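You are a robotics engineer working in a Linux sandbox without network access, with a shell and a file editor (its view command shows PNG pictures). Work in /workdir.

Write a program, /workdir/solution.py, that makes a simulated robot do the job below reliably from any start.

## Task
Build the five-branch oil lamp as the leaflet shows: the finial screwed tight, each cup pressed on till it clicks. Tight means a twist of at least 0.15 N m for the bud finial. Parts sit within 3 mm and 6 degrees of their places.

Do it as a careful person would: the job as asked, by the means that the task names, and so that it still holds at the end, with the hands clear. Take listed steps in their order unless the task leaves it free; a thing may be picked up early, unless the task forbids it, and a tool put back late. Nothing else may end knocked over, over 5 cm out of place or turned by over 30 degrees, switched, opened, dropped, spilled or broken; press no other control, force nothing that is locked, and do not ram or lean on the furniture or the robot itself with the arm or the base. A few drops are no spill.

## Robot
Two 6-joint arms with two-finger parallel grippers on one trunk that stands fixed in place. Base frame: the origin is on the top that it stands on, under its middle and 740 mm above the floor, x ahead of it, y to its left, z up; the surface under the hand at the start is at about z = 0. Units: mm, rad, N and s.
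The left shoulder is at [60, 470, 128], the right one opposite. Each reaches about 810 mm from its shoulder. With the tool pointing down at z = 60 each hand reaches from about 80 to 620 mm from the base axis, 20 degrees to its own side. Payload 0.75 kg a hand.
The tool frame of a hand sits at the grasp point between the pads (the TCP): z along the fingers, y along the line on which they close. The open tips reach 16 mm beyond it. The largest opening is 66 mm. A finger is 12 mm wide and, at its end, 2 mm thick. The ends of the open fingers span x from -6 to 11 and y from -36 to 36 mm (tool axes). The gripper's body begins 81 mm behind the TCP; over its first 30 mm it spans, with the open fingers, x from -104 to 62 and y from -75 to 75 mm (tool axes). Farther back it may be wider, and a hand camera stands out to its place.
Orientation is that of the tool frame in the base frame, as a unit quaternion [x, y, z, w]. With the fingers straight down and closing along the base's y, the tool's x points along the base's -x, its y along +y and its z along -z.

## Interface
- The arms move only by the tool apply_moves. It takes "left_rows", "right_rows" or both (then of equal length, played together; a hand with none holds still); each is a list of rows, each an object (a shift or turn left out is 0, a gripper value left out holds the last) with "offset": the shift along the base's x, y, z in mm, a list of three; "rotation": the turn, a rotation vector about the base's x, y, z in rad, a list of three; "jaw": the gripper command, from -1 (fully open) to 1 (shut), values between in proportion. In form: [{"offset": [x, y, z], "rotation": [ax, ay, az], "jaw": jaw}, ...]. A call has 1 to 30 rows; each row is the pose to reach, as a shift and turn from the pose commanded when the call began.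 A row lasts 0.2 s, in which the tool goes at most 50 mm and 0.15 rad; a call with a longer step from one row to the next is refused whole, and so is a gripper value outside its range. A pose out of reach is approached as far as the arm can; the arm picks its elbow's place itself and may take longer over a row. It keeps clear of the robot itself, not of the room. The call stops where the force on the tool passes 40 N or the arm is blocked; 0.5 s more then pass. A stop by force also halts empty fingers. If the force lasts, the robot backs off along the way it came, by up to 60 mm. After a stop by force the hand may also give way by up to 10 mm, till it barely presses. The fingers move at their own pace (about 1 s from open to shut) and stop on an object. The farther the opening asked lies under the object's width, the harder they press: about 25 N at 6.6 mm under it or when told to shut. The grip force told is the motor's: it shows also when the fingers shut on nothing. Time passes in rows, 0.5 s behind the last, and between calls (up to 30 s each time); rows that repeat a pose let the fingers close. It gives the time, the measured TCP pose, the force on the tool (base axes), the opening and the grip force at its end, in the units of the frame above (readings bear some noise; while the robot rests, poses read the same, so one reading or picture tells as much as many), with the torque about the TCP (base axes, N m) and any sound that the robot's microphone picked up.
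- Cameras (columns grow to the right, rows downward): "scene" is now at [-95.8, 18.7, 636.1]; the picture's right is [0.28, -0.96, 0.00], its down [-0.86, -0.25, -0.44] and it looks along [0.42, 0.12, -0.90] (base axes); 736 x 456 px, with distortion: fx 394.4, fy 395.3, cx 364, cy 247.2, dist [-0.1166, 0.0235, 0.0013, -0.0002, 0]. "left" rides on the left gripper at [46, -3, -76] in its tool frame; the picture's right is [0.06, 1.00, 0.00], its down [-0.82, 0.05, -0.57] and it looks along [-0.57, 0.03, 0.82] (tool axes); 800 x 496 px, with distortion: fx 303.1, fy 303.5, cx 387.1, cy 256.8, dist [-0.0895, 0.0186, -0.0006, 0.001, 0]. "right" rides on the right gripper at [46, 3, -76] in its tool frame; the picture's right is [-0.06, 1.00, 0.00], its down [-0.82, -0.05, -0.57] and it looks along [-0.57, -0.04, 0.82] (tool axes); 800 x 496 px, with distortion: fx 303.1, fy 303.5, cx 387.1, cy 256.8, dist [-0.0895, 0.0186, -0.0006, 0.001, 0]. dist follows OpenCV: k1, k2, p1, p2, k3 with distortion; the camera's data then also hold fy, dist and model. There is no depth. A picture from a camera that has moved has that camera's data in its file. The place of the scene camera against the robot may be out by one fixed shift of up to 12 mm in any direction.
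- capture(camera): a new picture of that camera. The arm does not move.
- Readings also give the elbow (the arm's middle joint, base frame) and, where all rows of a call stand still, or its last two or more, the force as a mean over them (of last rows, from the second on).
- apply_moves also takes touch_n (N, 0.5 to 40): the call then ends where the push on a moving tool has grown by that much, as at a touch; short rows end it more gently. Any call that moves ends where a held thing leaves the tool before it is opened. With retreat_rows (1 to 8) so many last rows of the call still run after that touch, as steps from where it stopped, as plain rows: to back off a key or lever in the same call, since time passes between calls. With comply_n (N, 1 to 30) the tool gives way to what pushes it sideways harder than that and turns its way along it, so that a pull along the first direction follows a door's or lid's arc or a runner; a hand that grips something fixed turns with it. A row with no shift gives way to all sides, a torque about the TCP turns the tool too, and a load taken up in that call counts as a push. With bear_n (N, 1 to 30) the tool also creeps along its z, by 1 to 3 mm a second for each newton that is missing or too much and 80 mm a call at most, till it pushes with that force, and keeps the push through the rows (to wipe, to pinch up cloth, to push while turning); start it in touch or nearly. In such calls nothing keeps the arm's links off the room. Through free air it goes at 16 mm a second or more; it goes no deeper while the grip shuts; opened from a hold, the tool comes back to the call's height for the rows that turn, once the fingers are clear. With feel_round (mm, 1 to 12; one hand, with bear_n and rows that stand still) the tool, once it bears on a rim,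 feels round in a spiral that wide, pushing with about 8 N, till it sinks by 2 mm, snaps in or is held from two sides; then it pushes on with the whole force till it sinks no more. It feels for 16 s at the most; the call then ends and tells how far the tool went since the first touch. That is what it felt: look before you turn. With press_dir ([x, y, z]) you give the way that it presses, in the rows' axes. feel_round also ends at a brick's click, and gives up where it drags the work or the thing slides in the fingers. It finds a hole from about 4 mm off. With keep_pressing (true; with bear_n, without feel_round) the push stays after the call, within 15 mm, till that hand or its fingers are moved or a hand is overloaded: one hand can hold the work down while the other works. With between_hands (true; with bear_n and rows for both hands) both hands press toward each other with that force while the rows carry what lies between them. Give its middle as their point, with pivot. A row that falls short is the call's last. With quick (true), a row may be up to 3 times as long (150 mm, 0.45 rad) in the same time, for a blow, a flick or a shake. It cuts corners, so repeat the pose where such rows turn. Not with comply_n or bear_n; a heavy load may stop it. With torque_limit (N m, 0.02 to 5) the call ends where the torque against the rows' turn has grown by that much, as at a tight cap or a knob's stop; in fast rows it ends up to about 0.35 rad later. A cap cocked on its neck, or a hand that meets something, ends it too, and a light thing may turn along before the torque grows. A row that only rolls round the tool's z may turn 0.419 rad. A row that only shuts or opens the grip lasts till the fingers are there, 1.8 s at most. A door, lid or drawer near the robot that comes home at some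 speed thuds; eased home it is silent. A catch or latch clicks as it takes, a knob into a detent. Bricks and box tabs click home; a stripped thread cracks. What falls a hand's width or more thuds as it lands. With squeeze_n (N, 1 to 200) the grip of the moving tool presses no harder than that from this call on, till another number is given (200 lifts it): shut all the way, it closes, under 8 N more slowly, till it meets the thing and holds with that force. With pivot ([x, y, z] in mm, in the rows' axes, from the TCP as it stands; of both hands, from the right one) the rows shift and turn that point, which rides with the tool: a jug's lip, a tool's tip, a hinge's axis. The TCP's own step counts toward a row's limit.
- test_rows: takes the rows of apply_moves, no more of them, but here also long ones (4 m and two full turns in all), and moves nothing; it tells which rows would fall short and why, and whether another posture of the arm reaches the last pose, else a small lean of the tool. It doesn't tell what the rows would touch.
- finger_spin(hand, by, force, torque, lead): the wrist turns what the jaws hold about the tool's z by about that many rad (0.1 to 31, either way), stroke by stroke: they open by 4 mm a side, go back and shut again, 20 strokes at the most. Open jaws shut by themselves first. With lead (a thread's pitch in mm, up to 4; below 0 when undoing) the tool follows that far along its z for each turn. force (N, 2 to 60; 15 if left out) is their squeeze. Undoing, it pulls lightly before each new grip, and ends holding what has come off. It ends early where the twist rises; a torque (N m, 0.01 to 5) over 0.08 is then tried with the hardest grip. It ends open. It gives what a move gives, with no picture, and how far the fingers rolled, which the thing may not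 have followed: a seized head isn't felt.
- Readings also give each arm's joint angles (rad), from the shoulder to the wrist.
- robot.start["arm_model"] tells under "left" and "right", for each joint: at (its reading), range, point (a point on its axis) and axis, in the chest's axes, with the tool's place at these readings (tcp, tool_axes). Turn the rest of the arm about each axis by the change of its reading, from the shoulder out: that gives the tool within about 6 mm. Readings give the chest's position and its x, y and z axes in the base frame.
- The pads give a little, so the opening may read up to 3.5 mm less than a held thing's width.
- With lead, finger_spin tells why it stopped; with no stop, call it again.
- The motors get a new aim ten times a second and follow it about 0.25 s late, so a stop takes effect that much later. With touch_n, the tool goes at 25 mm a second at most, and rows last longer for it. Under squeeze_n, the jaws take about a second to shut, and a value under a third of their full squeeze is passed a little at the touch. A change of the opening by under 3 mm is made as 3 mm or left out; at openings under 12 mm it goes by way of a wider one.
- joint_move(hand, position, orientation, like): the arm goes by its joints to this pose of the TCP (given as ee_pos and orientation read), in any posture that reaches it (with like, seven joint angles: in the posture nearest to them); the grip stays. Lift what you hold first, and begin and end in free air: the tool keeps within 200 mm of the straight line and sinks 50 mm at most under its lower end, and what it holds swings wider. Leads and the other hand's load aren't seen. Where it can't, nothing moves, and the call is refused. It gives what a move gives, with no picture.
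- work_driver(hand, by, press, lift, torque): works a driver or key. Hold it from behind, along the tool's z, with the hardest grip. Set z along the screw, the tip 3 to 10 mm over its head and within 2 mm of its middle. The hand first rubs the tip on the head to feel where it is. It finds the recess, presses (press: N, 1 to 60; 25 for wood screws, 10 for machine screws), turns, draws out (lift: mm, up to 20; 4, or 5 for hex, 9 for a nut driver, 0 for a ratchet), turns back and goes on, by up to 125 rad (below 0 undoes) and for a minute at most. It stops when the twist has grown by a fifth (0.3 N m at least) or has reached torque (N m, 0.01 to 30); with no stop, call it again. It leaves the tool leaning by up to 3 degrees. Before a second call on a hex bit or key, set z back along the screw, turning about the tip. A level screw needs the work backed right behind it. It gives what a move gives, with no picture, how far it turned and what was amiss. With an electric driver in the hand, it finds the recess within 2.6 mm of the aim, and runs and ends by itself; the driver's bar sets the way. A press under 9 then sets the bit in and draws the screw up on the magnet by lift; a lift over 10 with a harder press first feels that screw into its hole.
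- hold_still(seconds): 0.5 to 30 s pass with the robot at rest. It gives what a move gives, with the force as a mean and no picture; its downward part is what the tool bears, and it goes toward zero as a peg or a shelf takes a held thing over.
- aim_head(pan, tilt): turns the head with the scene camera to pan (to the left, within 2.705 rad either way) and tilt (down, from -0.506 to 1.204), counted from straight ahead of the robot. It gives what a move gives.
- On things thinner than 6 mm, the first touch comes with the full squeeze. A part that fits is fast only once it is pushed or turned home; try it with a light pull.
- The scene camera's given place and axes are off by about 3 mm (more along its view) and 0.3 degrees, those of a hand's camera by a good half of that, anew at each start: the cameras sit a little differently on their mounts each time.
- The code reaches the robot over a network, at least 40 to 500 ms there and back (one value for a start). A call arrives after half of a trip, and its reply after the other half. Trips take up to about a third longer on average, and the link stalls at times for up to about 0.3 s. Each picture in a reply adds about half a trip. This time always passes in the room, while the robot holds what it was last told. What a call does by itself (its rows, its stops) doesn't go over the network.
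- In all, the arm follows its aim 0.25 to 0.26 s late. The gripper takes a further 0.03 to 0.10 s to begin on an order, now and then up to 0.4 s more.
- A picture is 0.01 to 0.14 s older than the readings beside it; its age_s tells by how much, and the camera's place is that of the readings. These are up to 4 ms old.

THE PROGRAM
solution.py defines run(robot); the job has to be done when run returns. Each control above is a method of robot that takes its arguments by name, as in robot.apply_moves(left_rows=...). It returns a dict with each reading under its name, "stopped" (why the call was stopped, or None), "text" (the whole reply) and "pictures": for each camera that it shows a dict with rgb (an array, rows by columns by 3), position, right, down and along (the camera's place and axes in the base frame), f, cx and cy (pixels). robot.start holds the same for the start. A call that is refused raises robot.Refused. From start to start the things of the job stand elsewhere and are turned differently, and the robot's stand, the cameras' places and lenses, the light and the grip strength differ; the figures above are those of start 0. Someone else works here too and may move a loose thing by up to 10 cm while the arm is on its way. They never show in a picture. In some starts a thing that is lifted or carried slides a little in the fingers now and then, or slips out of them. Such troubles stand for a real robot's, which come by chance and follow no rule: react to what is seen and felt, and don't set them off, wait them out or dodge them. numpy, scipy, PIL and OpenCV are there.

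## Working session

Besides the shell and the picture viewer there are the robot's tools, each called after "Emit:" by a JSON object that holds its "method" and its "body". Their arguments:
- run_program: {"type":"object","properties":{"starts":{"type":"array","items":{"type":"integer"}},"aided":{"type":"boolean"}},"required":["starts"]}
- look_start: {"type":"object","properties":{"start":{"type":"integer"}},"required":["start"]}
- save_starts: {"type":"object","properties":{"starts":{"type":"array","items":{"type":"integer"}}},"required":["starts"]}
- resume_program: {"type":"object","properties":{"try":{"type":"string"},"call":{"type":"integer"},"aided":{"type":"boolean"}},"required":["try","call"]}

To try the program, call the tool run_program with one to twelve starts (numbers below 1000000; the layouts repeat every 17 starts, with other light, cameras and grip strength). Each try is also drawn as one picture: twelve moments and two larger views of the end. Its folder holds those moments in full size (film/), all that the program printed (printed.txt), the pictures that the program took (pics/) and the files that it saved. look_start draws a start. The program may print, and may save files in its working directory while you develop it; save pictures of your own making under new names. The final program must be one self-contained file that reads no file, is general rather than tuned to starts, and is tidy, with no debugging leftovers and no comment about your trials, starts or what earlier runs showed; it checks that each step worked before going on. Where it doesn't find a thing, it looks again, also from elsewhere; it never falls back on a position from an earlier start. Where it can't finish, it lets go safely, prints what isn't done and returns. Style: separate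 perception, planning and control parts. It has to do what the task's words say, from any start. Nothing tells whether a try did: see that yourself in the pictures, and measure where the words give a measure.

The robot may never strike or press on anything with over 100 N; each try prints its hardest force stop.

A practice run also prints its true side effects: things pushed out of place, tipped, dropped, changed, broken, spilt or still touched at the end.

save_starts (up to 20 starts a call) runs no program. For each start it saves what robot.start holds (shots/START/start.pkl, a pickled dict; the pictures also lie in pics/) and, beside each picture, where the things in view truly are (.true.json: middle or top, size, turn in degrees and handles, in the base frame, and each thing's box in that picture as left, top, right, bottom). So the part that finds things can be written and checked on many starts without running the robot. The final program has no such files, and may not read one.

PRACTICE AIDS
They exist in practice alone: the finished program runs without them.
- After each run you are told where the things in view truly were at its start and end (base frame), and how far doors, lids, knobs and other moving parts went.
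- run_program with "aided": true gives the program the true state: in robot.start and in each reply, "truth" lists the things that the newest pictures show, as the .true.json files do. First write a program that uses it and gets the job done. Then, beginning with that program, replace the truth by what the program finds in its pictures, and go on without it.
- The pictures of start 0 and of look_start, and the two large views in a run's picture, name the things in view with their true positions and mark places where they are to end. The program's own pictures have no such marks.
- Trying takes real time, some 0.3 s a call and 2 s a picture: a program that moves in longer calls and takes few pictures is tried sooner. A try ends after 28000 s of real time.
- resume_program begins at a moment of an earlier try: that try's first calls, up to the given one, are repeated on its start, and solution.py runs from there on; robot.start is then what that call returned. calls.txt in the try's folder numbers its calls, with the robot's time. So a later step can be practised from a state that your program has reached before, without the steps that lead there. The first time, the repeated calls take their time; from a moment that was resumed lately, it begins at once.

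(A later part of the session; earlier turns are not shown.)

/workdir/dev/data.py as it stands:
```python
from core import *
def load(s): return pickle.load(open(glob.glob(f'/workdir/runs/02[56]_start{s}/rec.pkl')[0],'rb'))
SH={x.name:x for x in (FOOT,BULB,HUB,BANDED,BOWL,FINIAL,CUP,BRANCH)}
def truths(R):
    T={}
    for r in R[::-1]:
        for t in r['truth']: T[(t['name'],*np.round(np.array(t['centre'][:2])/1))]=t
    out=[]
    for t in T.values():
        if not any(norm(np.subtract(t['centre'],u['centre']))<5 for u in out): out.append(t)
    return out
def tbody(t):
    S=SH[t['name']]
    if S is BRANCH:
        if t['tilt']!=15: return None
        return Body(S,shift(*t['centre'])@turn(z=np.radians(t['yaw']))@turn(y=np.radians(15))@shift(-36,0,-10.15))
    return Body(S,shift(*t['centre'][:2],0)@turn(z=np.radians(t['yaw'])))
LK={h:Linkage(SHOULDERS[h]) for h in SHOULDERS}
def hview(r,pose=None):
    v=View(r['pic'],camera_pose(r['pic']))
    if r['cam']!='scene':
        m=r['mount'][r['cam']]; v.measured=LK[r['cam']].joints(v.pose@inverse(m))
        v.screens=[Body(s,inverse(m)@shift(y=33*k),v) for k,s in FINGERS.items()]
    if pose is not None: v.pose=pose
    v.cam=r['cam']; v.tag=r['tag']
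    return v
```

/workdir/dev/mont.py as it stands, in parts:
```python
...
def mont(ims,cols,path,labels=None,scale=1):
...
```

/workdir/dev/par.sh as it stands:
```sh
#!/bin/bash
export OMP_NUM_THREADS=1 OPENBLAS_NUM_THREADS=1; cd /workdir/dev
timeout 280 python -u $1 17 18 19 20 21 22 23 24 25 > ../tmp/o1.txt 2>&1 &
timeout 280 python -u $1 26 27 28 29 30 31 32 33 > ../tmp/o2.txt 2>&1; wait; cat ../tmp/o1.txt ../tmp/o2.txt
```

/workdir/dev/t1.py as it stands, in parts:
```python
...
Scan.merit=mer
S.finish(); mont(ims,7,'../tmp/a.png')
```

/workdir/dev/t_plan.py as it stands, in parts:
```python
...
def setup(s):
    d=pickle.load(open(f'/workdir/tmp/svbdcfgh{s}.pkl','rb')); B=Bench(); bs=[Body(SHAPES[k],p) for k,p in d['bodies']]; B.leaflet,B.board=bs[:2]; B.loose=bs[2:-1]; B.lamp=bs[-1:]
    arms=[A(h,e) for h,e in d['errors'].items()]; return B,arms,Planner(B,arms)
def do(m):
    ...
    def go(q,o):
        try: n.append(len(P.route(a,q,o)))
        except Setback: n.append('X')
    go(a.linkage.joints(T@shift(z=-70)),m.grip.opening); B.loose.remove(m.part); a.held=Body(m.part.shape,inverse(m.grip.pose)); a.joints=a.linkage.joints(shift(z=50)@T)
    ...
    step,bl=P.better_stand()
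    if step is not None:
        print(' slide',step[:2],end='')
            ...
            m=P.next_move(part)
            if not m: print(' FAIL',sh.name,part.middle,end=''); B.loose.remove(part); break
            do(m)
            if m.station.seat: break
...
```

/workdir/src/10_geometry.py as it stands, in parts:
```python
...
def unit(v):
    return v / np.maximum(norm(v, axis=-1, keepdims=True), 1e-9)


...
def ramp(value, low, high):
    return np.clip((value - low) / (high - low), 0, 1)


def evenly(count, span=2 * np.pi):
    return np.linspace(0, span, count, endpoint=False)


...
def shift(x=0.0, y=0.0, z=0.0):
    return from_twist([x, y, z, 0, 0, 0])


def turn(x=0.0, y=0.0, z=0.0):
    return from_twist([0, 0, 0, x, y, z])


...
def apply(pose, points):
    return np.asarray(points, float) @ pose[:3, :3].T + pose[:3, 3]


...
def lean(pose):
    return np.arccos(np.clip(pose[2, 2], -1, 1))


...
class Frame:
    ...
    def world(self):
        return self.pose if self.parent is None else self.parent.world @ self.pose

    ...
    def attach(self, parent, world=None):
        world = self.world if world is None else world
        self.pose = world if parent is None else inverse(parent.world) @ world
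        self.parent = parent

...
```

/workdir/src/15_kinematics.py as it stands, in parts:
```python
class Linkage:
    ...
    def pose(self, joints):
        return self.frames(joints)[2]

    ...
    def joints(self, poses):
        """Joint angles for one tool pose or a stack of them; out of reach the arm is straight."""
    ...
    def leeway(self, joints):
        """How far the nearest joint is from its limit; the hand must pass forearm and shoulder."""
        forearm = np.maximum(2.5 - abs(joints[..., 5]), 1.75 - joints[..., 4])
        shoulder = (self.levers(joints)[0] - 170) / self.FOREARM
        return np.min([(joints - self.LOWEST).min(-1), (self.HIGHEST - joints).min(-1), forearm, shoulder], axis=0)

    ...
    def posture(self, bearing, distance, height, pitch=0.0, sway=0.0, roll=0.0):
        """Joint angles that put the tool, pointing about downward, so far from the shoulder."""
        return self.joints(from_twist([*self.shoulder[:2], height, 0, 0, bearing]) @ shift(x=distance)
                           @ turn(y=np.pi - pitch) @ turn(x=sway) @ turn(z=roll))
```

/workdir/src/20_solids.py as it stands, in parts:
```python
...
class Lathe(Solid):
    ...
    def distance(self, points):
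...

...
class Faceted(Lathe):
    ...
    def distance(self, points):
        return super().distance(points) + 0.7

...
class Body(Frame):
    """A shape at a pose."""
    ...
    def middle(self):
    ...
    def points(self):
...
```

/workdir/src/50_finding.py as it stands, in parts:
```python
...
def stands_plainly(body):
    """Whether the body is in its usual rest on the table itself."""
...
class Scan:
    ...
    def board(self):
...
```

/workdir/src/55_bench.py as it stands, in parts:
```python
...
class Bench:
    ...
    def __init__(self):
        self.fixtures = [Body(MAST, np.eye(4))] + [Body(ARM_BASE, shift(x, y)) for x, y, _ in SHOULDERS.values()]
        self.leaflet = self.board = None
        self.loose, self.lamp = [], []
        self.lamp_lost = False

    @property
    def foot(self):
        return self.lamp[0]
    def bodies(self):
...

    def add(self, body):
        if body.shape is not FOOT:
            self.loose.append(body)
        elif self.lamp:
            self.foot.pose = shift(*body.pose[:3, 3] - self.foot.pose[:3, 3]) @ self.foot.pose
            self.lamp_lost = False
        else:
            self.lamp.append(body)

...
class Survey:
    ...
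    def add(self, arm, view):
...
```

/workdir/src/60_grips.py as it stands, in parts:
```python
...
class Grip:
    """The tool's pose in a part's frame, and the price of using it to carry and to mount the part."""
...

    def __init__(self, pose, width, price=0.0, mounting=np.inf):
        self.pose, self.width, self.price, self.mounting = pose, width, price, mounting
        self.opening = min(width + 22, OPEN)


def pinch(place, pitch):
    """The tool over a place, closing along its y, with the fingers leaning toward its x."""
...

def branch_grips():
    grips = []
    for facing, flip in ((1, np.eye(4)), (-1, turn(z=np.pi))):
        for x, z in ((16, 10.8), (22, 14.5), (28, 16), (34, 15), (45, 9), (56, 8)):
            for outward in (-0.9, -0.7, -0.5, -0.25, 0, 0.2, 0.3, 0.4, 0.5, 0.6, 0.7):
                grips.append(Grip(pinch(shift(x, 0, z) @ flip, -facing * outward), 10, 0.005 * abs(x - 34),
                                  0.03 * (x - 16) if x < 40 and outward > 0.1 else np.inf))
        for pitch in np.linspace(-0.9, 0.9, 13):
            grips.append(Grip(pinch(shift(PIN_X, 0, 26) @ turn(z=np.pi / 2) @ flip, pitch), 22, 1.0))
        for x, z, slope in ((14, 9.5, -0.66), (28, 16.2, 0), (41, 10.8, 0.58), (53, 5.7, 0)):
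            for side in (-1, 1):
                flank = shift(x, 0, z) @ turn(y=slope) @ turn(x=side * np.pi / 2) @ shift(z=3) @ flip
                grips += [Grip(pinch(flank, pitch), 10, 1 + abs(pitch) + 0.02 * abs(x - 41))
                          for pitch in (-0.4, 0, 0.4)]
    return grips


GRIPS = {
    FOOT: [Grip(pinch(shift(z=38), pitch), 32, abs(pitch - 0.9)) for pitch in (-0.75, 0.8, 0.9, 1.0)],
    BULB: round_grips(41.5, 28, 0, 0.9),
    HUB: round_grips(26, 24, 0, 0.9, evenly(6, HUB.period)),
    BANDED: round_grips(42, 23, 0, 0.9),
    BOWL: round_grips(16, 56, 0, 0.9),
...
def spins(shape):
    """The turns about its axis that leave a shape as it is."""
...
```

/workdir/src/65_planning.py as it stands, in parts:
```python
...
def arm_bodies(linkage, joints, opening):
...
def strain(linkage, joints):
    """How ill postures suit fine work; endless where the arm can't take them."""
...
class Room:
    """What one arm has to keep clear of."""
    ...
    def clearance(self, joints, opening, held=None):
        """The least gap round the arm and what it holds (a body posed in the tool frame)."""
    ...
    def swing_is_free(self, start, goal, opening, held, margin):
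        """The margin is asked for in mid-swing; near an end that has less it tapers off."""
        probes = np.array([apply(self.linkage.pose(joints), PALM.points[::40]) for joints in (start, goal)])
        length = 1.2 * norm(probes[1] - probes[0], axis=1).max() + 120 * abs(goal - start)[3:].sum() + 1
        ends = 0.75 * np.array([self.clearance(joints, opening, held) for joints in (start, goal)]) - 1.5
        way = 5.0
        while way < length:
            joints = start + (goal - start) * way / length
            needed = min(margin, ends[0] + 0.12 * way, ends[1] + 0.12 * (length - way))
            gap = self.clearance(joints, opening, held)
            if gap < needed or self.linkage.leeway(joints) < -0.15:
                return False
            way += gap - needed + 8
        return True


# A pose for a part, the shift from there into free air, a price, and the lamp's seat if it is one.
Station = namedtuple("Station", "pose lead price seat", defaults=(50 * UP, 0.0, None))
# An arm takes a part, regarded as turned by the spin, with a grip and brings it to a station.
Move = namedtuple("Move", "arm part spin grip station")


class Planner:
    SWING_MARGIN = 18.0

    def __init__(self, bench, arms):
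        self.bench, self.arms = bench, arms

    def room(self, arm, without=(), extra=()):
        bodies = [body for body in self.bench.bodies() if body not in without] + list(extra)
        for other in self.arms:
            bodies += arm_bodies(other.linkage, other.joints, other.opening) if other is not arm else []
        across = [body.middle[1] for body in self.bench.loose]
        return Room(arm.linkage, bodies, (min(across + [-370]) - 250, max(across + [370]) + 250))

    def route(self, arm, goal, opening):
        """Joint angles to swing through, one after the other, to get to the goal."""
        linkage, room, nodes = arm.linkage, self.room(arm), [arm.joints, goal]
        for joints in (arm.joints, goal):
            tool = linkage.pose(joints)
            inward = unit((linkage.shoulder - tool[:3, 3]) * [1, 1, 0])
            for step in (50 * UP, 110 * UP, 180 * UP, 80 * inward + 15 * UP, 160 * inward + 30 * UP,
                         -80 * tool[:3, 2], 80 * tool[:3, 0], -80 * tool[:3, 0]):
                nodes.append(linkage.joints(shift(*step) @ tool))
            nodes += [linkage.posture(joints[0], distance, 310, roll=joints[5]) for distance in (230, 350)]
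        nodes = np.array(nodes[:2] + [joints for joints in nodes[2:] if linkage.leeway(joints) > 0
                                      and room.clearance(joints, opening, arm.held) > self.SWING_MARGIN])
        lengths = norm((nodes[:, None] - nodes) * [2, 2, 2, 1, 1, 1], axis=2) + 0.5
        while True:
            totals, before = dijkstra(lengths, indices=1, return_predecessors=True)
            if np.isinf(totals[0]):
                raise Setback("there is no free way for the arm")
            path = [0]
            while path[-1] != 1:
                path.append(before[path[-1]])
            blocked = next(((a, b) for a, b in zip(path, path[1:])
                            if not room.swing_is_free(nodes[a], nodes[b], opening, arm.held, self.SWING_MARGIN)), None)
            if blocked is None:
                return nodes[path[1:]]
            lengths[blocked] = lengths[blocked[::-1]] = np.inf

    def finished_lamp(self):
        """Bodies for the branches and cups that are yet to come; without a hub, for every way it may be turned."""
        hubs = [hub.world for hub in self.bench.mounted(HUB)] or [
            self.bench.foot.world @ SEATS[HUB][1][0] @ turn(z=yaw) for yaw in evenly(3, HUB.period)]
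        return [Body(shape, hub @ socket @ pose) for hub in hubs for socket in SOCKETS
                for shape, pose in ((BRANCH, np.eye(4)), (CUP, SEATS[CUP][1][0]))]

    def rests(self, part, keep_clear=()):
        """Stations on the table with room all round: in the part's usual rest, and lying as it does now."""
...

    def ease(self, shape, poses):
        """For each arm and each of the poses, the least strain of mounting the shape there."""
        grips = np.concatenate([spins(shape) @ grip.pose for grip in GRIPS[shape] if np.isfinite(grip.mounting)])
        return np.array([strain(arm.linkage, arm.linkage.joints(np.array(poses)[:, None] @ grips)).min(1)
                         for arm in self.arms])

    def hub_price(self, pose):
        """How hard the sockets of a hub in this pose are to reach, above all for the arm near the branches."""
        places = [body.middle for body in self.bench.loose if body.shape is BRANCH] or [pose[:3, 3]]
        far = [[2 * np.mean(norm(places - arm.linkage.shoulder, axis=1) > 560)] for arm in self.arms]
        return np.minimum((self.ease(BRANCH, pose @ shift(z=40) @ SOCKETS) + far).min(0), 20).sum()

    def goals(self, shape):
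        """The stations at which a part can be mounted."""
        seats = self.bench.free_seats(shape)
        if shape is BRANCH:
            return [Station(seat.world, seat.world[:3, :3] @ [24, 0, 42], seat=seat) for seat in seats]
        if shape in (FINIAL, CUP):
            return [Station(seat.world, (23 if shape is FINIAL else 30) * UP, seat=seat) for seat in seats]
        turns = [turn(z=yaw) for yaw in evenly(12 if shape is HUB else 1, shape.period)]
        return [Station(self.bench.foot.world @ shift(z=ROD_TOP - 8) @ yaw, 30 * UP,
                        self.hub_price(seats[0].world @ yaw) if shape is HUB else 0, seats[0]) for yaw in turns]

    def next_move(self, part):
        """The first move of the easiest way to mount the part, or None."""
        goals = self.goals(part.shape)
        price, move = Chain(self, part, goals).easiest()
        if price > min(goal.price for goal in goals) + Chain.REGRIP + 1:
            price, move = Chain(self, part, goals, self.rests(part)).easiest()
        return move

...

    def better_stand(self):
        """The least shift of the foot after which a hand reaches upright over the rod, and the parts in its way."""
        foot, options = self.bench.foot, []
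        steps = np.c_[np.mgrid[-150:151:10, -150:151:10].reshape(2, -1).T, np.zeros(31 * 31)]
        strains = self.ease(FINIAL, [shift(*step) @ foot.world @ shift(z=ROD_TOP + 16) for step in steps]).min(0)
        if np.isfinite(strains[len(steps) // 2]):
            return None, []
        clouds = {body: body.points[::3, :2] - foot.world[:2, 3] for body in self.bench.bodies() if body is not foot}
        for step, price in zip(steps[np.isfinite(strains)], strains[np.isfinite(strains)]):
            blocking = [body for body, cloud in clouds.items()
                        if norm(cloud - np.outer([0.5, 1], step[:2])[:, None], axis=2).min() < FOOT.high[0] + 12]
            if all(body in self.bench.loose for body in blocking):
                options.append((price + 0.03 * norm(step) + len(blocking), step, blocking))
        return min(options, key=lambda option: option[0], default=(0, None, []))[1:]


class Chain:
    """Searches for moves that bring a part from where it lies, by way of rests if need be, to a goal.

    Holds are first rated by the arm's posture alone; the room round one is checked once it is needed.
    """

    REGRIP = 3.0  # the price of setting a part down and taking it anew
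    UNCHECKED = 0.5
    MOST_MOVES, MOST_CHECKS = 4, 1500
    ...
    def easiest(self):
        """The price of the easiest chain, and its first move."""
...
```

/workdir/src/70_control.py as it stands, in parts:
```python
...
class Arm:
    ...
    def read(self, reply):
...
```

```bash
cd /workdir/dev; python - <<'E'
s=open('t_plan.py').read()
s=s.replace("if not m: print(' FAIL',sh.name,part.middle,end=''); B.loose.remove(part); break","""if not m:
                g=P.goals(sh); c=Chain(P,part,g,P.rests(part)); c.easiest(); print(' FAIL',sh.name,part.middle,len(c.checked),np.isfinite(c.least[:1+len(g)]).sum(1),np.bincount([min(k[0],len(g)+1) for k in c.checked]),end=''); B.loose.remove(part); part.attach(g[0].seat,g[0].seat.world); B.lamp.append(part); break""")
s=s.replace("except Setback: n.append('X')","except Setback: r=P.room(a); n.append('X(%.0f %.0f %.2f)'%(r.clearance(a.joints,o,a.held),r.clearance(q,o,a.held),a.linkage.leeway(q)))")
open('t_plan.py','w').write(s)
E
./par.sh t_plan.py
```

```text
0: bul:l0.5/121 hub:l0.5/121 ban:r0.5/121 bow:r0.3/121 fin~:l0.2/131 fin:r0.0/222 aside cup~:r0.3/111 bra~:r34,0.2o/221 bra:r16,0.5o/111 bra:l22,0.5o/121 bra:l16,0.5i/121 bra:l16,0.5i/132 bra~:l28,0.5o/1X(-61 25 0.33)1 bra:r16,0.5o/241 cup:r0.5/221 cup:r0.3/121 cup:r0.5/121 cup:r0.5/122 cup:r0.8/121 t10
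1: slide [-30.  30.] bul:l0.3/121 hub:l0.3/121 ban:l0.6/121 bow:l0.5/221 fin~:r0.0/121 fin:l0.0/221 bra:l28,0.4o/121 bra:l28,0.4i/212 bra:l34,0.4i/111 bra~:l16,0.2i/132 bra:r16,0.6o/221 FAIL scroll branch [340.29 639.49  13.98] 50 [71  0] [12 24 14] cup:r0.5/121 cup:l0.3/331 cup:r0.5/111 cup:l0.8/231 cup~:r0.2/111 cup:l0.5/331 t9
2: bul:r0.3/221 hub:r0.5/221 ban:r0.5/121 bow:r0.3/121 fin:r0.0/221 bra~:r28,0.2o/321 bra:r16,0.5i/111 bra:l22,0.7o/111 bra~:l16,0.2i/111 bra:r16,0.5o/221 bra~:l66,0.5i/111 bra:r16,0.5o/212 FAIL scroll branch [265.85 427.39  27.96] 24 [68  0] [ 2 10 12] cup:r0.5/331 cup:r0.3/121 cup:r0.5/121 cup:r0.5/222 cup:r0.2/122 t10
3: bul:r0.8/121 hub:l0.6/111 ban:r0.8/121 bow:r0.8/121 fin~:r0.0/111 fin:l0.0/121 bra:r16,0.5o/111 bra:l28,0.4o/111 bra:l22,0.5i/143 bra~:l16,0.2i/121 bra:l28,0.4o/132 FAIL scroll branch [580.01 184.66  13.98] 84 [21  8] [ 1 40 43] cup:r0.3/121 cup:l0.5/111 cup:r0.3/1X(25 15 0.36)1 cup~:r0.2/111 cup:l0.3/1X(25 11 0.27)2 cup~:r0.0/111 cup:l0.5/121 t9
4: bul:r0.5/121 hub:l0.8/121 ban:r0.5/121 bow:r0.3/121 fin:r0.0/122 aside cup~:r0.5/1X(16 22 0.46)3 bra:r34,0.3i/221 bra~:l66,0.9o/121 bra:r28,0.4o/221 bra:l16,0.5o/121 bra:l16,0.5i/121 FAIL scroll branch [185.2  413.03  13.98] 48 [73  0] [ 3 20 25] cup:l0.5/221 cup:r0.5/121 cup:r0.5/121 cup:r0.5/331 cup~:r0.3/121 cup:l0.5/231 t9
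5: bul:r0.3/121 hub:l0.6/121 ban:r0.3/121 bow:r0.5/131 fin:r0.0/121 bra~:l34,0.2i/111 bra:l22,0.5i/111 bra:r34,0.3i/321 bra:l16,0.5i/121 bra~:l34,0.2i/111 bra:r16,0.5o/231 FAIL scroll branch [526.39 321.31  13.98] 81 [137   6] [ 1 38 42] cup:l0.8/131 cup:r0.3/121 cup:r0.3/132 cup:r0.3/111 cup~:r0.2/121 cup:l0.5/221 t12
6: bul:l0.5/121 hub:l0.5/121 ban:r0.3/121 bow:r0.3/121 fin:r0.0/121 bra~:r22,0.0o/111 bra:r22,0.5i/121 bra:l28,0.4o/111 bra~:l16,0.2i/122 bra:l16,0.5i/231 bra:l16,0.5o/1X(25 9 0.59)X(7 25 0.26) bra~:l66,0.8i/1X(25 25 0.27)2 bra:r16,0.5o/121 cup:r0.3/121 cup:r0.5/121 cup:r0.5/121 cup:r0.5/121 cup:r0.6/132 t10
7: bul:l0.8/121 hub:r0.5/121 ban:r0.3/121 bow:r0.5/121 fin:r0.0/121 bra:r16,0.5i/111 bra:l16,0.5o/1X(25 19 0.66)1 bra~:l34,0.2i/111 bra:r28,0.4o/1X(25 16 0.16)1 bra~:l34,0.0i/111 bra:r28,0.4o/132 bra~:l34,0.2i/111 bra:r16,0.5o/121 cup:r0.3/132 cup:r0.5/131 cup:l0.3/121 cup:r0.5/141 cup:r0.2/111 t9
8: bul:l0.5/121 hub:l0.5/121 ban:r0.6/121 bow:r0.5/121 fin~:l0.2/211 fin:l0.0/121 bra:l28,0.4o/131 bra:l16,0.5o/132 bra:l28,0.4i/111 bra~:l34,0.5i/111 bra:r28,0.4o/121 bra~:l34,0.2i/1X(-26 24 0.34)2 bra:r16,0.5o/111 cup:l0.5/221 cup:r0.3/121 cup:r0.5/121 cup:r0.5/131 cup:r0.8/121 t9
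9: bul:r0.6/111 hub:r0.3/121 ban:r0.5/121 bow:r0.3/121 fin:r0.0/121 bra:r28,0.4i/121 bra~:l66,0.1o/111 bra:l16,0.5o/121 bra~:l34,0.5i/122 bra:r28,0.4o/131 FAIL scroll branch [249.39 282.04   7.59] 147 [ 0 36 34] [28 13 15 91] bra~:l34,0.2i/111 bra:r28,0.4i/221 cup:r0.5/231 cup:r0.3/131 cup:r0.5/111 cup:r0.5/1X(-26 20 0.61)2 cup:r0.3/111 t11
10: bul:l0.5/121 hub:l0.3/121 ban:l0.5/121 bow:l0.6/121 fin~:r0.3/121 fin:l0.0/221 bra~:l34,0.2o/121 bra:l16,0.5i/231 bra:l16,0.5i/1X(25 25 0.14)2 bra~:l66,0.5i/112 bra:l16,0.5i/222 bra:l28,0.4o/121 FAIL scroll branch [167.41 587.05  13.98] 22 [40  0] [ 1 10 11] cup:l0.5/121 cup:l0.3/221 cup:r0.5/121 cup:r0.6/121 cup:l0.3/231 t9
11: bul:r0.3/121 hub:r0.6/221 ban:r0.5/131 bow:r0.5/121 fin:r0.0/331 bra:l16,0.6o/121 bra:l16,0.6o/121 bra~:l34,0.2i/111 bra:r28,0.4o/221 bra~:l34,0.0i/111 bra:r16,0.5o/231 FAIL scroll branch [449.96 392.33  13.98] 42 [129   0] [ 1 19 22] cup:l0.5/121 cup:r0.3/131 cup:r0.5/121 cup:r0.5/121 cup:r0.8/1X(-86 24 0.31)2 t8
12: bul:l0.5/221 hub:l0.5/121 ban:l0.3/221 bow:l0.6/221 fin:l0.0/221 bra:l28,0.5o/121 bra~:l34,0.2i/121 bra:l16,0.5i/X(25 12 0.29)22 bra~:l34,0.5o/121 bra:l16,0.5o/221 bra~:l34,0.4i/122 bra:r28,0.4o/231 FAIL scroll branch [608.98 298.26  13.98] 22 [97  0] [11 11] cup:r0.5/121 cup:r0.3/111 cup:r0.6/121 cup~:r0.2/122 cup:l0.5/221 cup~:r0.2/111 cup:l0.5/231 t10
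13: bul:l0.3/121 hub:l0.3/121 ban:l0.5/221 bow:l0.3/121 fin~:r0.0/111 fin:l0.0/221 bra~:l34,0.2i/121 bra:l16,0.5i/322 bra:l22,0.5i/231 FAIL scroll branch [257.97 295.26   7.84] 123 [ 0 58 14 21] [25 12  3  4 79] bra~:l28,0.2i/221 bra:l28,0.4o/121 FAIL scroll branch [420.44 394.07  13.98] 34 [137   0] [17 17] cup:r0.5/121 cup:r0.3/121 cup:l0.3/221 cup:r0.6/121 cup~:r0.2/111 cup:l0.5/221 t12
14: slide [-50. -50.] bul:r0.5/221 hub:r0.6/221 ban:r0.3/221 bow:r0.3/121 fin:r0.0/121 bra:r16,0.5i/231 bra~:l34,0.0o/111 bra:r16,0.5i/312 bra~:l34,0.2i/111 bra:r28,0.4o/221 bra~:l34,0.2o/111 bra:l34,0.7o/111 FAIL scroll branch [221.78 300.86  13.98] 8 [85  0] [1 3 4] cup:r0.5/131 cup:r0.5/221 cup:r0.3/121 cup:r0.5/122 cup:r0.6/131 t8
15: slide [-20. -40.] bul:r0.3/121 hub:l0.5/121 ban:r0.3/121 bow:r0.3/121 fin:r0.0/121 bra:l34,0.4i/121 bra~:l16,0.2i/111 bra:l16,0.5o/121 bra~:l66,0.9o/121 bra:r28,0.4o/221 bra~:l16,0.2i/121 bra:l16,0.5i/X(25 12 0.32)3X(11 25 0.26) bra~:l16,0.7o/111 bra:r16,0.5o/111 cup:r0.3/221 cup:r0.3/131 cup:r0.5/121 cup:r0.5/122 cup:r0.5/121 t11
16: slide [-30. -50.] bul:r0.6/221 hub:l0.6/121 ban:r0.3/121 bow:r0.3/121 fin~:l0.5/13X(10 25 0.27) fin:r0.0/121 bra:l16,0.5o/121 bra~:l41,1.6o/111 bra~:l66,0.7o/122 bra:l16,0.5i/121 bra~:l34,0.0i/121 bra:r28,0.4o/231 bra~:l53,1.6i/111 bra~:l66,0.9o/211 bra:r28,0.4o/321 bra~:l34,0.0i/111 bra:r16,0.5o/2X(21 25 0.17)1 cup:r0.5/121 cup:r0.5/121 cup:r0.5/121 cup:r0.3/122 cup:r0.2/1X(25 18 0.12)2 t13
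```

```bash
cd /workdir/dev; cat > t4.py <<'E'
from t_plan import *
foot=Body(FOOT,np.eye(4)); L=[foot]+[Body(s,SEATS[s][1][0]) for s in KIT[1:6]]; hub=L[2].world
L+=[Body(BRANCH,hub@s) for s in SOCKETS[1:]]
room=Room(LK['left'],L,(-999,999))
for g in GRIPS[BRANCH]:
    if np.isfinite(g.mounting):
        T=hub@SOCKETS[0]@g.pose
        f=lambda T,o:[round(float(min(room.gap(Body(s,shift(z=z)@T@shift(y=k*o/2))) for z in(0,20))),0) for k,s in((0,PALM),(1,FINGERS[1]))]
        print('%.0f,%.1f%s'%(apply(g.pose,Grip.PAD)[0],np.pi-lean(g.pose),'io'[int(g.pose[0,0]>0)]),f(T,10),end='; ')
print()
for s,k in ((26,(249,282)),(30,(258,295))):
    B,arms,P=setup(s); b=min(B.loose,key=lambda b:norm(b.middle[:2]-k)); room=P.room(arms[0],[b]); print(b.world,b.points[:,2].min(),B.board.distance(b.points).min())
    for g in GRIPS[BRANCH]:
        T=b.world@g.pose
        if T[2,2]<-.9: print(apply(g.pose,Grip.PAD)[0].round(),[round(float(room.gap(x)),1) for x in arm_bodies(arms[0].linkage,arms[0].linkage.joints(T),g.opening)[3:]],round(float(apply(T,Grip.PAD)[2]),1),end='; ')
E
python t4.py
```

```text
16,0.2i [-10.0, -5.0]; 16,0.3i [-5.0, -2.0]; 16,0.4i [1.0, 3.0]; 16,0.5i [9.0, 7.0]; 16,0.6i [16.0, 7.0]; 16,0.7i [28.0, 7.0]; 22,0.2i [-10.0, -2.0]; 22,0.3i [-1.0, 2.0]; 22,0.4i [7.0, 8.0]; 22,0.5i [13.0, 13.0]; 22,0.6i [21.0, 14.0]; 22,0.7i [30.0, 14.0]; 28,0.2i [-4.0, 2.0]; 28,0.3i [4.0, 7.0]; 28,0.4i [10.0, 12.0]; 28,0.5i [18.0, 17.0]; 28,0.6i [30.0, 18.0]; 28,0.7i [30.0, 19.0]; 34,0.2i [0.0, 7.0]; 34,0.3i [8.0, 12.0]; 34,0.4i [15.0, 18.0]; 34,0.5i [22.0, 19.0]; 34,0.6i [30.0, 21.0]; 34,0.7i [30.0, 22.0]; 16,0.2o [-14.0, -2.0]; 16,0.3o [-7.0, 3.0]; 16,0.4o [0.0, 7.0]; 16,0.5o [9.0, 7.0]; 16,0.6o [19.0, 7.0]; 16,0.7o [30.0, 7.0]; 22,0.2o [-9.0, 1.0]; 22,0.3o [-2.0, 7.0]; 22,0.4o [6.0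, 12.0]; 22,0.5o [16.0, 13.0]; 22,0.6o [26.0, 14.0]; 22,0.7o [30.0, 14.0]; 28,0.2o [-7.0, 6.0]; 28,0.3o [1.0, 13.0]; 28,0.4o [10.0, 16.0]; 28,0.5o [20.0, 17.0]; 28,0.6o [30.0, 18.0]; 28,0.7o [30.0, 19.0]; 34,0.2o [-7.0, 12.0]; 34,0.3o [2.0, 19.0]; 34,0.4o [11.0, 18.0]; 34,0.5o [22.0, 19.0]; 34,0.6o [30.0, 21.0]; 34,0.7o [30.0, 22.0]; 
[[ -0.24   0.12  -0.96 267.93]
 [ -0.97   0.01   0.25 314.41]
 [  0.04   0.99   0.12   4.87]
 [  0.     0.     0.     1.  ]] -0.30742818697934027 0.75
14.0 [4.9, -4.5] 9.5; 14.0 [5.6, -0.5] 9.5; 28.0 [7.0, -3.5] 10.9; 28.0 [8.1, -2.7] 10.9; 41.0 [6.8, -4.6] 10.9; 41.0 [8.2, -1.6] 10.9; 41.0 [6.9, -1.0] 10.9; 53.0 [6.8, -2.7] 10.8; 53.0 [8.0, -3.3] 10.8; 14.0 [-0.5, 5.6] 9.5; 14.0 [-4.5, 4.9] 9.5; 28.0 [-2.7, 8.1] 10.9; 28.0 [-3.5, 7.0] 10.9; 41.0 [-1.0, 6.9] 10.9; 41.0 [-1.6, 8.2] 10.9; 41.0 [-4.6, 6.8] 10.9; 53.0 [-3.3, 8.0] 10.8; 53.0 [-2.7, 6.8] 10.8; [[  1.    -0.03  -0.06 222.65]
 [ -0.06   0.1   -0.99 307.36]
 [  0.03   0.99   0.1    5.65]
 [  0.     0.     0.     1.  ]] -0.4429000556122862 0.701589302539702
14.0 [5.2, -3.1] 10.0; 14.0 [6.0, -4.2] 10.0; 28.0 [6.8, -3.7] 11.1; 28.0 [8.1, -3.8] 11.1; 28.0 [6.7, -3.8] 11.1; 41.0 [6.7, -2.7] 11.1; 41.0 [8.1, -4.0] 11.1; 41.0 [6.8, -4.0] 11.1; 53.0 [6.7, -3.8] 11.0; 53.0 [7.9, -3.4] 11.0; 53.0 [6.5, -4.1] 11.0; 14.0 [-4.2, 6.0] 10.0; 14.0 [-3.1, 5.2] 10.0; 28.0 [-3.8, 6.7] 11.1; 28.0 [-3.8, 8.1] 11.1; 28.0 [-3.7, 6.8] 11.1; 41.0 [-4.0, 6.8] 11.1; 41.0 [-4.0, 8.1] 11.1; 41.0 [-2.7, 6.7] 11.1; 53.0 [-4.1, 6.5] 11.0; 53.0 [-3.4, 7.9] 11.0; 53.0 [-3.8, 6.7] 11.0; 
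```

```bash
cd /workdir/dev; cat > t5.py <<'E'
from t_plan import *
ims=[]
for s in range(17,34):
    B,arms,P=setup(s)
    for b in B.loose:
        if not stands_plainly(b):
            im=np.full((300,300,3),255,np.uint8); c=b.middle; f=lambda p:(int(150-(p[1]-c[1])*2.4),int(150-(p[0]-c[0])*2.4))
            cv2.fillConvexPoly(im,cv2.convexHull(np.int32([f(p) for p in B.board.points])),(230,190,140))
            for x in B.loose+B.lamp:
                for p in x.points: cv2.circle(im,f(p),2,(0,0,0),-1)
            cv2.putText(im,str(s-17),(5,20),0,.6,(255,0,0),2); ims.append(im)
mont(ims,5,'../tmp/a.png')
E
python t5.py
```

```text
(no output)
```

View /workdir/tmp/a.png

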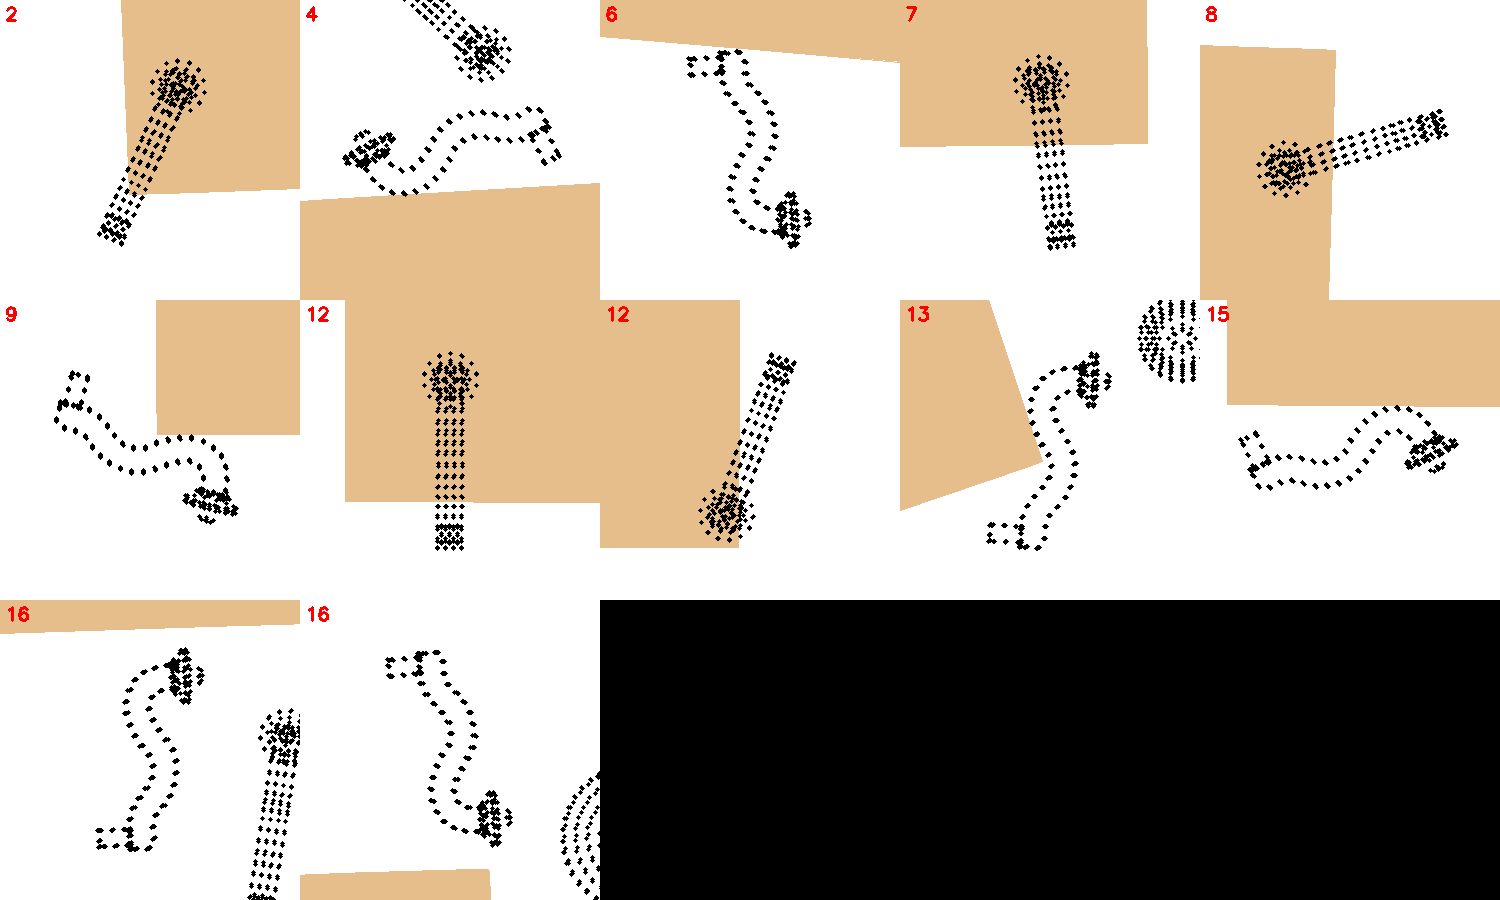

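```bash
cd /workdir; python - <<'E'
p='/workdir/src/60_grips.py'; s=open(p).read()
s=s.replace('''price=0.0, mounting=np.inf):
        self.pose, self.width, self.price, self.mounting = pose, width, price, mounting
        self.opening = min(width + 22, OPEN)
''','''price=0.0, mounting=np.inf, play=22.0):
        self.pose, self.width, self.price, self.mounting = pose, width, price, mounting
        self.opening = min(width + play, OPEN)

    def suits(self, shape):
        """Whether the fingers, open and shut, stay out of the rest of the part."""
        return all(Body(finger, self.pose @ shift(y=side * opening / 2)).distance(shape.points).min() > -0.8
                   for side, finger in FINGERS.items() for opening in (self.width, self.opening))
''')
i=s.index('def branch_grips'); j=s.index('GRIPS = {')
s=s[:i]+'''def branch_grips():
    """By the flat sides; by the dish, to turn it upright; and by the edges, while it lies on a side."""
    grips = []
    for facing, flip in ((1, np.eye(4)), (-1, turn(z=np.pi))):
        for x, z in ((16, 10.8), (22, 14.5), (28, 16), (34, 15)):
            for outward in (-0.9, -0.7, -0.5, -0.25, 0, 0.2, 0.4, 0.5, 0.6, 0.7):
                clears_bowl = outward >= 0.4 and x + 60 * outward > 50
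                grips.append(Grip(pinch(shift(x, 0, z) @ flip, -facing * outward), 10, 0.01 * abs(x - 28),
                                  0.03 * (x - 16) if clears_bowl else np.inf, play=18))
        for pitch in np.linspace(-0.9, 0.9, 13):
            grips.append(Grip(pinch(shift(PIN_X, 0, 26) @ turn(z=np.pi / 2) @ flip, pitch), 22, 2.0, play=16))
        for x, z, slope, width in ((0, -1.5, 0, 23), (14, 9.5, -0.66, 10), (28, 16.2, 0, 10), (41, 10.8, 0.58, 10)):
            for side in (-1, 1):
                flank = shift(x, 0, z) @ turn(y=slope) @ turn(x=side * np.pi / 2) @ shift(z=3) @ flip
                grips += [Grip(pinch(flank, pitch), width, 1 + abs(pitch) + 0.04 * abs(x - 33), play=11)
                          for pitch in (-0.4, 0, 0.4)]
    return [grip for grip in grips if grip.suits(BRANCH)]


'''+s[j:]
open(p,'w').write(s)
p='/workdir/src/55_bench.py'; s=open(p).read()
s=s.replace('''        self.lamp_lost = False

    @property''','''        self.lamp_lost = False
        self.sides = (-620.0, 620.0)  # between these the table is taken to be free of walls

    @property''')
s=s.replace('''    def add(self, body):
''','''    def add(self, body):
        self.sides = min(self.sides[0], body.middle[1] - 250), max(self.sides[1], body.middle[1] + 250)
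''')
open(p,'w').write(s)
p='/workdir/src/65_planning.py'; s=open(p).read()
s=s.replace('''        across = [body.middle[1] for body in self.bench.loose]
        return Room(arm.linkage, bodies, (min(across + [-370]) - 250, max(across + [370]) + 250))''','''        return Room(arm.linkage, bodies, self.bench.sides)''')
i=s.index('    def route(self'); j=s.index('    def finished_lamp')
s=s[:i]+s[j:]
s=s.replace("class Planner:\n    SWING_MARGIN = 18.0\n\n","class Planner:\n")
s=s.replace('''            way += gap - needed + 8
        return True
''','''            way += gap - needed + 8
        return True

    def waypoints(self, joints, scattered):
        """Postures by way of which the arm might get away from this one."""
        tool = self.linkage.pose(joints)
        inward = unit((self.linkage.shoulder - tool[:3, 3]) * [1, 1, 0])
        steps = [50 * UP, 110 * UP, 180 * UP, 80 * inward + 15 * UP, 160 * inward + 30 * UP,
                 -60 * tool[:3, 2], 70 * tool[:3, 0], -70 * tool[:3, 0]]
        points = [self.linkage.joints(shift(*step) @ tool) for step in steps]
        points += [self.linkage.posture(joints[0], distance, 310, roll=joints[5]) for distance in (230, 350)]
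        spread = np.outer(np.linspace(0.3, 1.5, scattered), [0.2, 0.15, 0.2, 0.3, 0.3, 0.3])
        return points + list(joints + spread * np.random.default_rng(0).normal(size=spread.shape))

    def route(self, start, goal, opening, held):
        """Joint angles to swing through, one after the other, to get to the goal; None if there is no way."""
        for margin, scattered in ((18, 0), (18, 60), (10, 120)):
            points = [joints for end in (start, goal) for joints in self.waypoints(end, scattered)
                      if self.linkage.leeway(joints) > 0 and self.clearance(joints, opening, held) > margin]
            points = np.array([start, goal] + points)
            lengths, free = norm((points[:, None] - points) * [2, 2, 2, 1, 1, 1], axis=2) + 0.5, set()
            for _ in range(400):
                totals, onward = dijkstra(lengths, indices=1, return_predecessors=True)
                if np.isinf(totals[0]):
                    break
                path = [0]
                while path[-1] != 1:
                    path.append(onward[path[-1]])
                for leg in zip(path, path[1:]):
                    if leg not in free and not self.swing_is_free(*points[list(leg)], opening, held, margin):
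                        lengths[leg] = lengths[leg[::-1]] = np.inf
                        break
                    free.add(leg)
                else:
                    return points[path[1:]]
        return None
''')
i=s.index('    def ease(self'); j=s.index('    def goals(self')
s=s[:i]+'''    def ease(self, shape, poses):
        """For each arm and each of the poses, the least strain of holding the shape there to mount it."""
        grips = np.concatenate([spins(shape) @ grip.pose for grip in GRIPS[shape] if np.isfinite(grip.mounting)])
        tools = np.array(poses)[..., None, :, :] @ grips
        palms = tools[..., :3, 3] - 110 * tools[..., :3, 2]
        cramped = sum(4 * ramp(body.distance(palms), 130, 70) for body in (self.bench.leaflet, self.bench.mast) if body)
        return np.array([(strain(arm.linkage, arm.linkage.joints(tools)) + cramped).min(-1) for arm in self.arms])

    def hub_prices(self, stand):
        """For each way to turn the hub, how hard its sockets are to reach, above all from the branches' side."""
        places = np.array([body.middle for body in self.bench.loose if body.shape is BRANCH] or [stand[:3, 3]])
        far = [1.5 * np.mean(norm(places - arm.linkage.shoulder, axis=1) > 560) for arm in self.arms]
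        poses = (stand @ SEATS[HUB][1][0] @ self.HUB_TURNS)[:, None] @ SOCKETS @ shift(*self.BRANCH_LEAD)
        return np.minimum((self.ease(BRANCH, poses).T + far).min(-1), 20).sum(0)

'''+s[j:]
s=s.replace("class Planner:\n","class Planner:\n    HUB_TURNS = np.array([turn(z=yaw) for yaw in evenly(12, HUB.period)])\n    BRANCH_LEAD = (24, 0, 38)\n\n")
s=s.replace("seat.world[:3, :3] @ [24, 0, 42]","seat.world[:3, :3] @ self.BRANCH_LEAD")
i=s.index('        turns = [turn(z=yaw) for yaw in evenly(12 if'); j=s.index('    def next_move')
s=s[:i]+'''        stand = self.bench.foot.world
        turns = zip(self.HUB_TURNS, self.hub_prices(stand)) if shape is HUB else [(np.eye(4), 0)]
        return [Station(stand @ shift(z=ROD_TOP - 8) @ yaw, 30 * UP, price, seats[0]) for yaw, price in turns]

'''+s[j:]
i=s.index('    def better_stand'); j=s.index('class Chain:')
s=s[:i]+'''    def best_stand(self):
        """The shift of the foot, maybe none, that best brings the whole lamp within reach, and what is in its way."""
        foot, options = self.bench.foot, []
        clouds = {body: body.points[::3, :2] - foot.world[:2, 3] for body in self.bench.bodies() if body is not foot}
        for step in np.mgrid[-160:161:20, -160:161:20].reshape(2, -1).T:
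            stand, track = shift(*step) @ foot.world, np.linspace(0.25 * step, step, 4)[:, None]
            price = self.ease(FINIAL, stand @ shift(z=ROD_TOP + 16)).min() + 3 * step.any() + 0.02 * norm(step)
            blocking = [body for body, cloud in clouds.items()
                        if step.any() and norm(cloud - track, axis=2).min() < FOOT.high[0] + 10]
            if np.isfinite(price) and all(body in self.bench.loose for body in blocking):
                options.append((price + self.hub_prices(stand).min() + 1.5 * len(blocking), step, blocking))
        return min(options, key=lambda option: option[0], default=(0, np.zeros(2), []))[1:]


'''+s[j:]
open(p,'w').write(s)
p='/workdir/src/55_bench.py'; s=open(p).read()
s=s.replace("        self.fixtures = [Body(MAST, np.eye(4))] +","        self.mast = Body(MAST, np.eye(4))\n        self.fixtures = [self.mast] +"); open(p,'w').write(s)
p='/workdir/dev/t_plan.py'; s=open(p).read()
s=s.replace("try: n.append(len(P.route(a,q,o)))","try: n.append(len(P.room(a).route(a.joints,q,o,a.held)))").replace("except Setback","except TypeError").replace("better_stand","best_stand").replace("if step is not None","if step.any()").replace("B.loose=bs[2:-1]; B.lamp=bs[-1:]","[B.add(b) for b in bs[2:]]")
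open(p,'w').write(s)
E
dev/par.sh t_plan.py
```

```text
0: bul:l0.5/121 hub:l0.5/121 ban:r0.5/121 bow:r0.3/121 fin~:l0.2/131 fin:r0.0/222 aside cup~:r0.3/111 bra~:r28,0.2o/221 bra:r22,0.5i/222 bra:l28,0.4o/121 bra:l28,0.4i/121 bra~:l28,0.2i/111 bra:r28,0.4o/231 bra~:l28,0.5o/111 bra:r28,0.4o/331 cup:r0.5/221 cup:r0.3/121 cup:r0.5/121 cup:r0.5/122 cup:r0.8/121 t10
1: slide [-60 120] bul:l0.3/221 hub:l0.3/121 ban:l0.6/111 bow:l0.5/221 fin~:r0.3/111 fin:l0.0/121 bra~:l28,0.2i/232 bra:l22,0.5i/331 bra:l28,0.4i/212 bra:l34,0.4i/121 bra~:l28,0.0i/132 bra:l22,0.5i/322 bra~:l28,0.0i/121 bra:l28,0.4o/221 cup:l0.3/231 cup:l0.3/211 cup:r0.6/121 cup~:r0.3/111 cup:l0.5/231 cup~:r0.2/111 cup:l0.5/231 t13
2: slide [-40  20] bul:r0.3/221 hub:r0.5/221 ban:r0.5/121 bow:r0.3/121 fin:r0.0/221 bra~:r16,0.2i/221 bra:r22,0.5i/132 bra:l28,0.7o/111 bra~:l16,0.2i/111 bra:r28,0.4o/221 bra~:l66,0.5i/111 bra:r28,0.4o/231 bra~:l28,0.2i/111 bra:r28,0.4i/231 cup:r0.5/231 cup:r0.5/121 cup:r0.5/221 cup:r0.5/221 cup:r0.5/142 t17
3: bul:r0.8/121 hub:l0.6/122 ban:r0.8/121 bow:r0.8/121 fin~:r0.0/111 fin:l0.0/121 bra:r22,0.5o/121 bra:l28,0.4o/132 bra:l22,0.5i/111 bra~:l28,0.0i/111 bra:l22,0.5i/111 FAIL scroll branch [580.01 184.66  13.98] 14 [15  0] [1 6 7] cup:r0.3/121 cup:l0.5/111 cup:r0.5/121 cup:r0.6/122 cup~:r0.0/111 cup:l0.5/121 t16
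4: slide [-60   0] bul:r0.3/121 hub:l0.6/121 ban:r0.3/121 bow:r0.3/121 fin:r0.0/121 bra~:r28,0.2o/341 bra:r22,0.5i/132 bra:l28,0.4o/111 bra~:l66,0.9o/111 bra:l22,0.5i/221 bra~:l28,0.2i/111 bra:r22,0.5o/321 bra~:l34,0.5i/123 bra:r28,0.4o/241 cup:r0.6/231 cup:r0.5/131 cup:r0.5/231 cup:r0.5/122 cup:r0.2/121 t11
5: bul:r0.3/121 hub:l0.6/121 ban:r0.3/121 bow:r0.5/131 fin:r0.0/121 bra~:l28,0.2i/111 bra:l22,0.5o/121 bra~:r28,0.0i/311 bra:r22,0.5i/222 bra:l16,0.7o/121 bra~:l28,0.2i/111 bra:r28,0.4o/231 bra~:l28,0.0o/121 bra:r28,0.4o/231 cup:r0.2/131 cup:r0.3/121 cup:r0.3/121 cup:r0.3/132 cup~:r0.2/121 cup:l0.5/231 t11
6: bul:l0.5/121 hub:l0.5/121 ban:r0.3/121 bow:r0.3/121 fin:r0.0/121 bra~:r22,0.0o/111 bra:r22,0.5i/121 bra:l28,0.4o/111 bra~:l28,0.0i/121 bra:l22,0.5i/231 bra:l28,0.4o/122 bra~:l66,0.8i/132 bra:r28,0.4o/121 cup:r0.3/121 cup:r0.5/121 cup:r0.5/121 cup:r0.5/121 cup:r0.6/133 t10
7: bul:l0.8/121 hub:r0.5/121 ban:r0.3/121 bow:r0.5/121 fin:r0.0/121 bra:r28,0.4i/111 bra:l16,0.6i/121 bra~:l28,0.2i/111 bra:r28,0.4o/142 bra~:l28,0.0i/111 bra:r28,0.4o/121 FAIL scroll branch [321.6  526.01  13.98] 32 [78  5] [ 1 15 16] cup:r0.5/121 cup:r0.3/132 cup:l0.3/121 cup:r0.5/122 cup:r0.5/121 t7
8: bul:l0.5/121 hub:l0.5/121 ban:r0.6/121 bow:r0.5/121 fin~:l0.2/211 fin:l0.0/121 aside bra~:r28,0.5i/111 bra:l28,0.4o/121 bra:l28,0.4i/133 bra~:l28,0.2i/121 bra:l22,0.5i/121 bra:l22,0.5i/111 bra~:r28,0.0i/111 bra:r22,0.5i/221 cup:l0.5/221 cup:r0.3/121 cup:r0.5/121 cup:r0.6/121 cup~:r0.0/111 cup:l0.5/221 t15
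9: bul:r0.6/111 hub:r0.3/121 ban:r0.5/121 bow:r0.3/121 fin:r0.0/121 bra:r28,0.4i/111 bra~:l66,0.1o/111 bra:l22,0.5o/121 bra~:l34,0.5i/122 bra:r28,0.4o/131 FAIL scroll branch [249.39 282.04   7.59] 63 [ 0 22 22] [20  0  1 42] bra~:l28,0.2i/111 bra:r28,0.4o/121 cup:r0.5/231 cup:r0.3/121 cup:r0.5/111 cup:r0.5/121 cup:r0.3/122 t9
10: bul:l0.5/121 hub:l0.3/121 ban:l0.5/121 bow:l0.6/121 fin~:r0.3/121 fin:l0.0/221 bra~:l28,0.2o/121 bra:l22,0.5i/232 bra:l22,0.5i/121 bra~:l16,0.9o/121 bra:l22,0.5o/111 bra:l28,0.4o/121 bra~:l28,0.7o/122 bra:r28,0.6o/111 cup:l0.2/231 cup:l0.3/221 cup:r0.5/121 cup:r0.5/121 cup:l0.3/221 t9
11: slide [-80   0] bul:r0.3/121 hub:r0.6/121 ban:r0.5/121 bow:r0.5/121 fin:r0.0/231 bra:l28,0.4o/121 bra:l16,0.6o/121 bra~:l28,0.2i/111 bra:r28,0.4o/231 bra~:l28,0.2i/111 bra:r28,0.4o/231 bra~:l28,0.0i/111 bra:r28,0.4o/241 cup:l0.3/121 cup:r0.5/121 cup:r0.3/121 cup:r0.3/121 cup:r0.2/121 t9
12: bul:l0.5/221 hub:l0.3/121 ban:l0.3/221 bow:l0.6/221 fin:l0.0/221 bra:l28,0.5o/121 bra~:l28,0.2i/121 bra:l22,0.5i/232 bra~:l28,0.5o/111 bra:l22,0.5i/231 bra:l22,0.5i/111 bra~:l28,0.2o/132 bra:r22,0.5i/231 cup:r0.5/121 cup:r0.3/121 cup:r0.6/121 cup~:r0.6/111 cup:l0.5/231 cup~:r0.2/111 cup:l0.3/231 t9
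13: bul:l0.3/121 hub:l0.3/121 ban:l0.5/221 bow:l0.3/121 fin~:r0.0/111 fin:l0.0/221 aside bra~:l28,0.2i/111 bra:l22,0.5i/222 bra~:l28,0.2i/132 bra:l22,0.5i/211 FAIL scroll branch [257.97 295.26   7.84] 66 [ 0 22 22 22] [17  0  2  1 46] bra~:l28,0.0i/212 bra:l22,0.5i/341 bra:l22,0.5i/121 cup:r0.5/131 cup:r0.5/131 cup:l0.3/231 cup~:r0.2/111 cup:l0.5/231 cup~:r0.2/111 cup:l0.5/231 t18
14: slide [-160  -20] bra~:r28,0.2i/111 bul:r0.5/221 hub:r0.6/121 ban:r0.3/221 bow:r0.3/121 fin:r0.0/121 bra~:l28,0.5o/221 bra:l22,0.5i/121 bra~:l28,0.2o/111 bra:r28,0.4o/231 bra:l28,0.4o/111 bra~:l28,0.0i/111 bra:r28,0.4o/231 bra~:l28,0.2i/111 bra:r28,0.4o/251 cup:r0.5/131 cup:r0.5/231 cup:r0.5/122 cup:r0.5/121 cup:r0.2/131 t8
15: slide [-40 -20] bul:r0.3/121 hub:l0.5/121 ban:r0.3/121 bow:r0.3/121 fin:r0.0/121 bra:l34,0.4i/121 bra~:l16,0.2i/111 bra:l22,0.5o/111 bra~:l66,0.9o/121 bra:r28,0.5o/321 bra:l16,0.6o/122 bra~:l28,0.2i/121 bra:r28,0.4o/241 cup:r0.3/221 cup:r0.3/131 cup:r0.5/121 cup:r0.5/122 cup:r0.5/121 t9
16: slide [-60  80] bul:l0.3/121 hub:l0.3/121 ban:l0.6/221 bow:r0.5/121 fin~:l0.3/121 fin:l0.0/121 aside bra~:l66,0.6i/232 bra~:l28,0.2o/111 bra:l22,0.5i/232 bra:l34,0.4i/111 bra~:l41,1.6o/121 bra~:l66,0.9i/211 bra:l22,0.5i/221 bra~:l41,1.6o/111 bra~:l66,0.6i/132 bra:l22,0.5i/221 bra~:l28,0.2o/122 bra:r28,0.4i/221 cup:r0.5/121 cup:r0.5/121 cup:r0.5/122 cup:r0.8/111 cup~:r0.2/111 cup:l0.5/331 t13
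```

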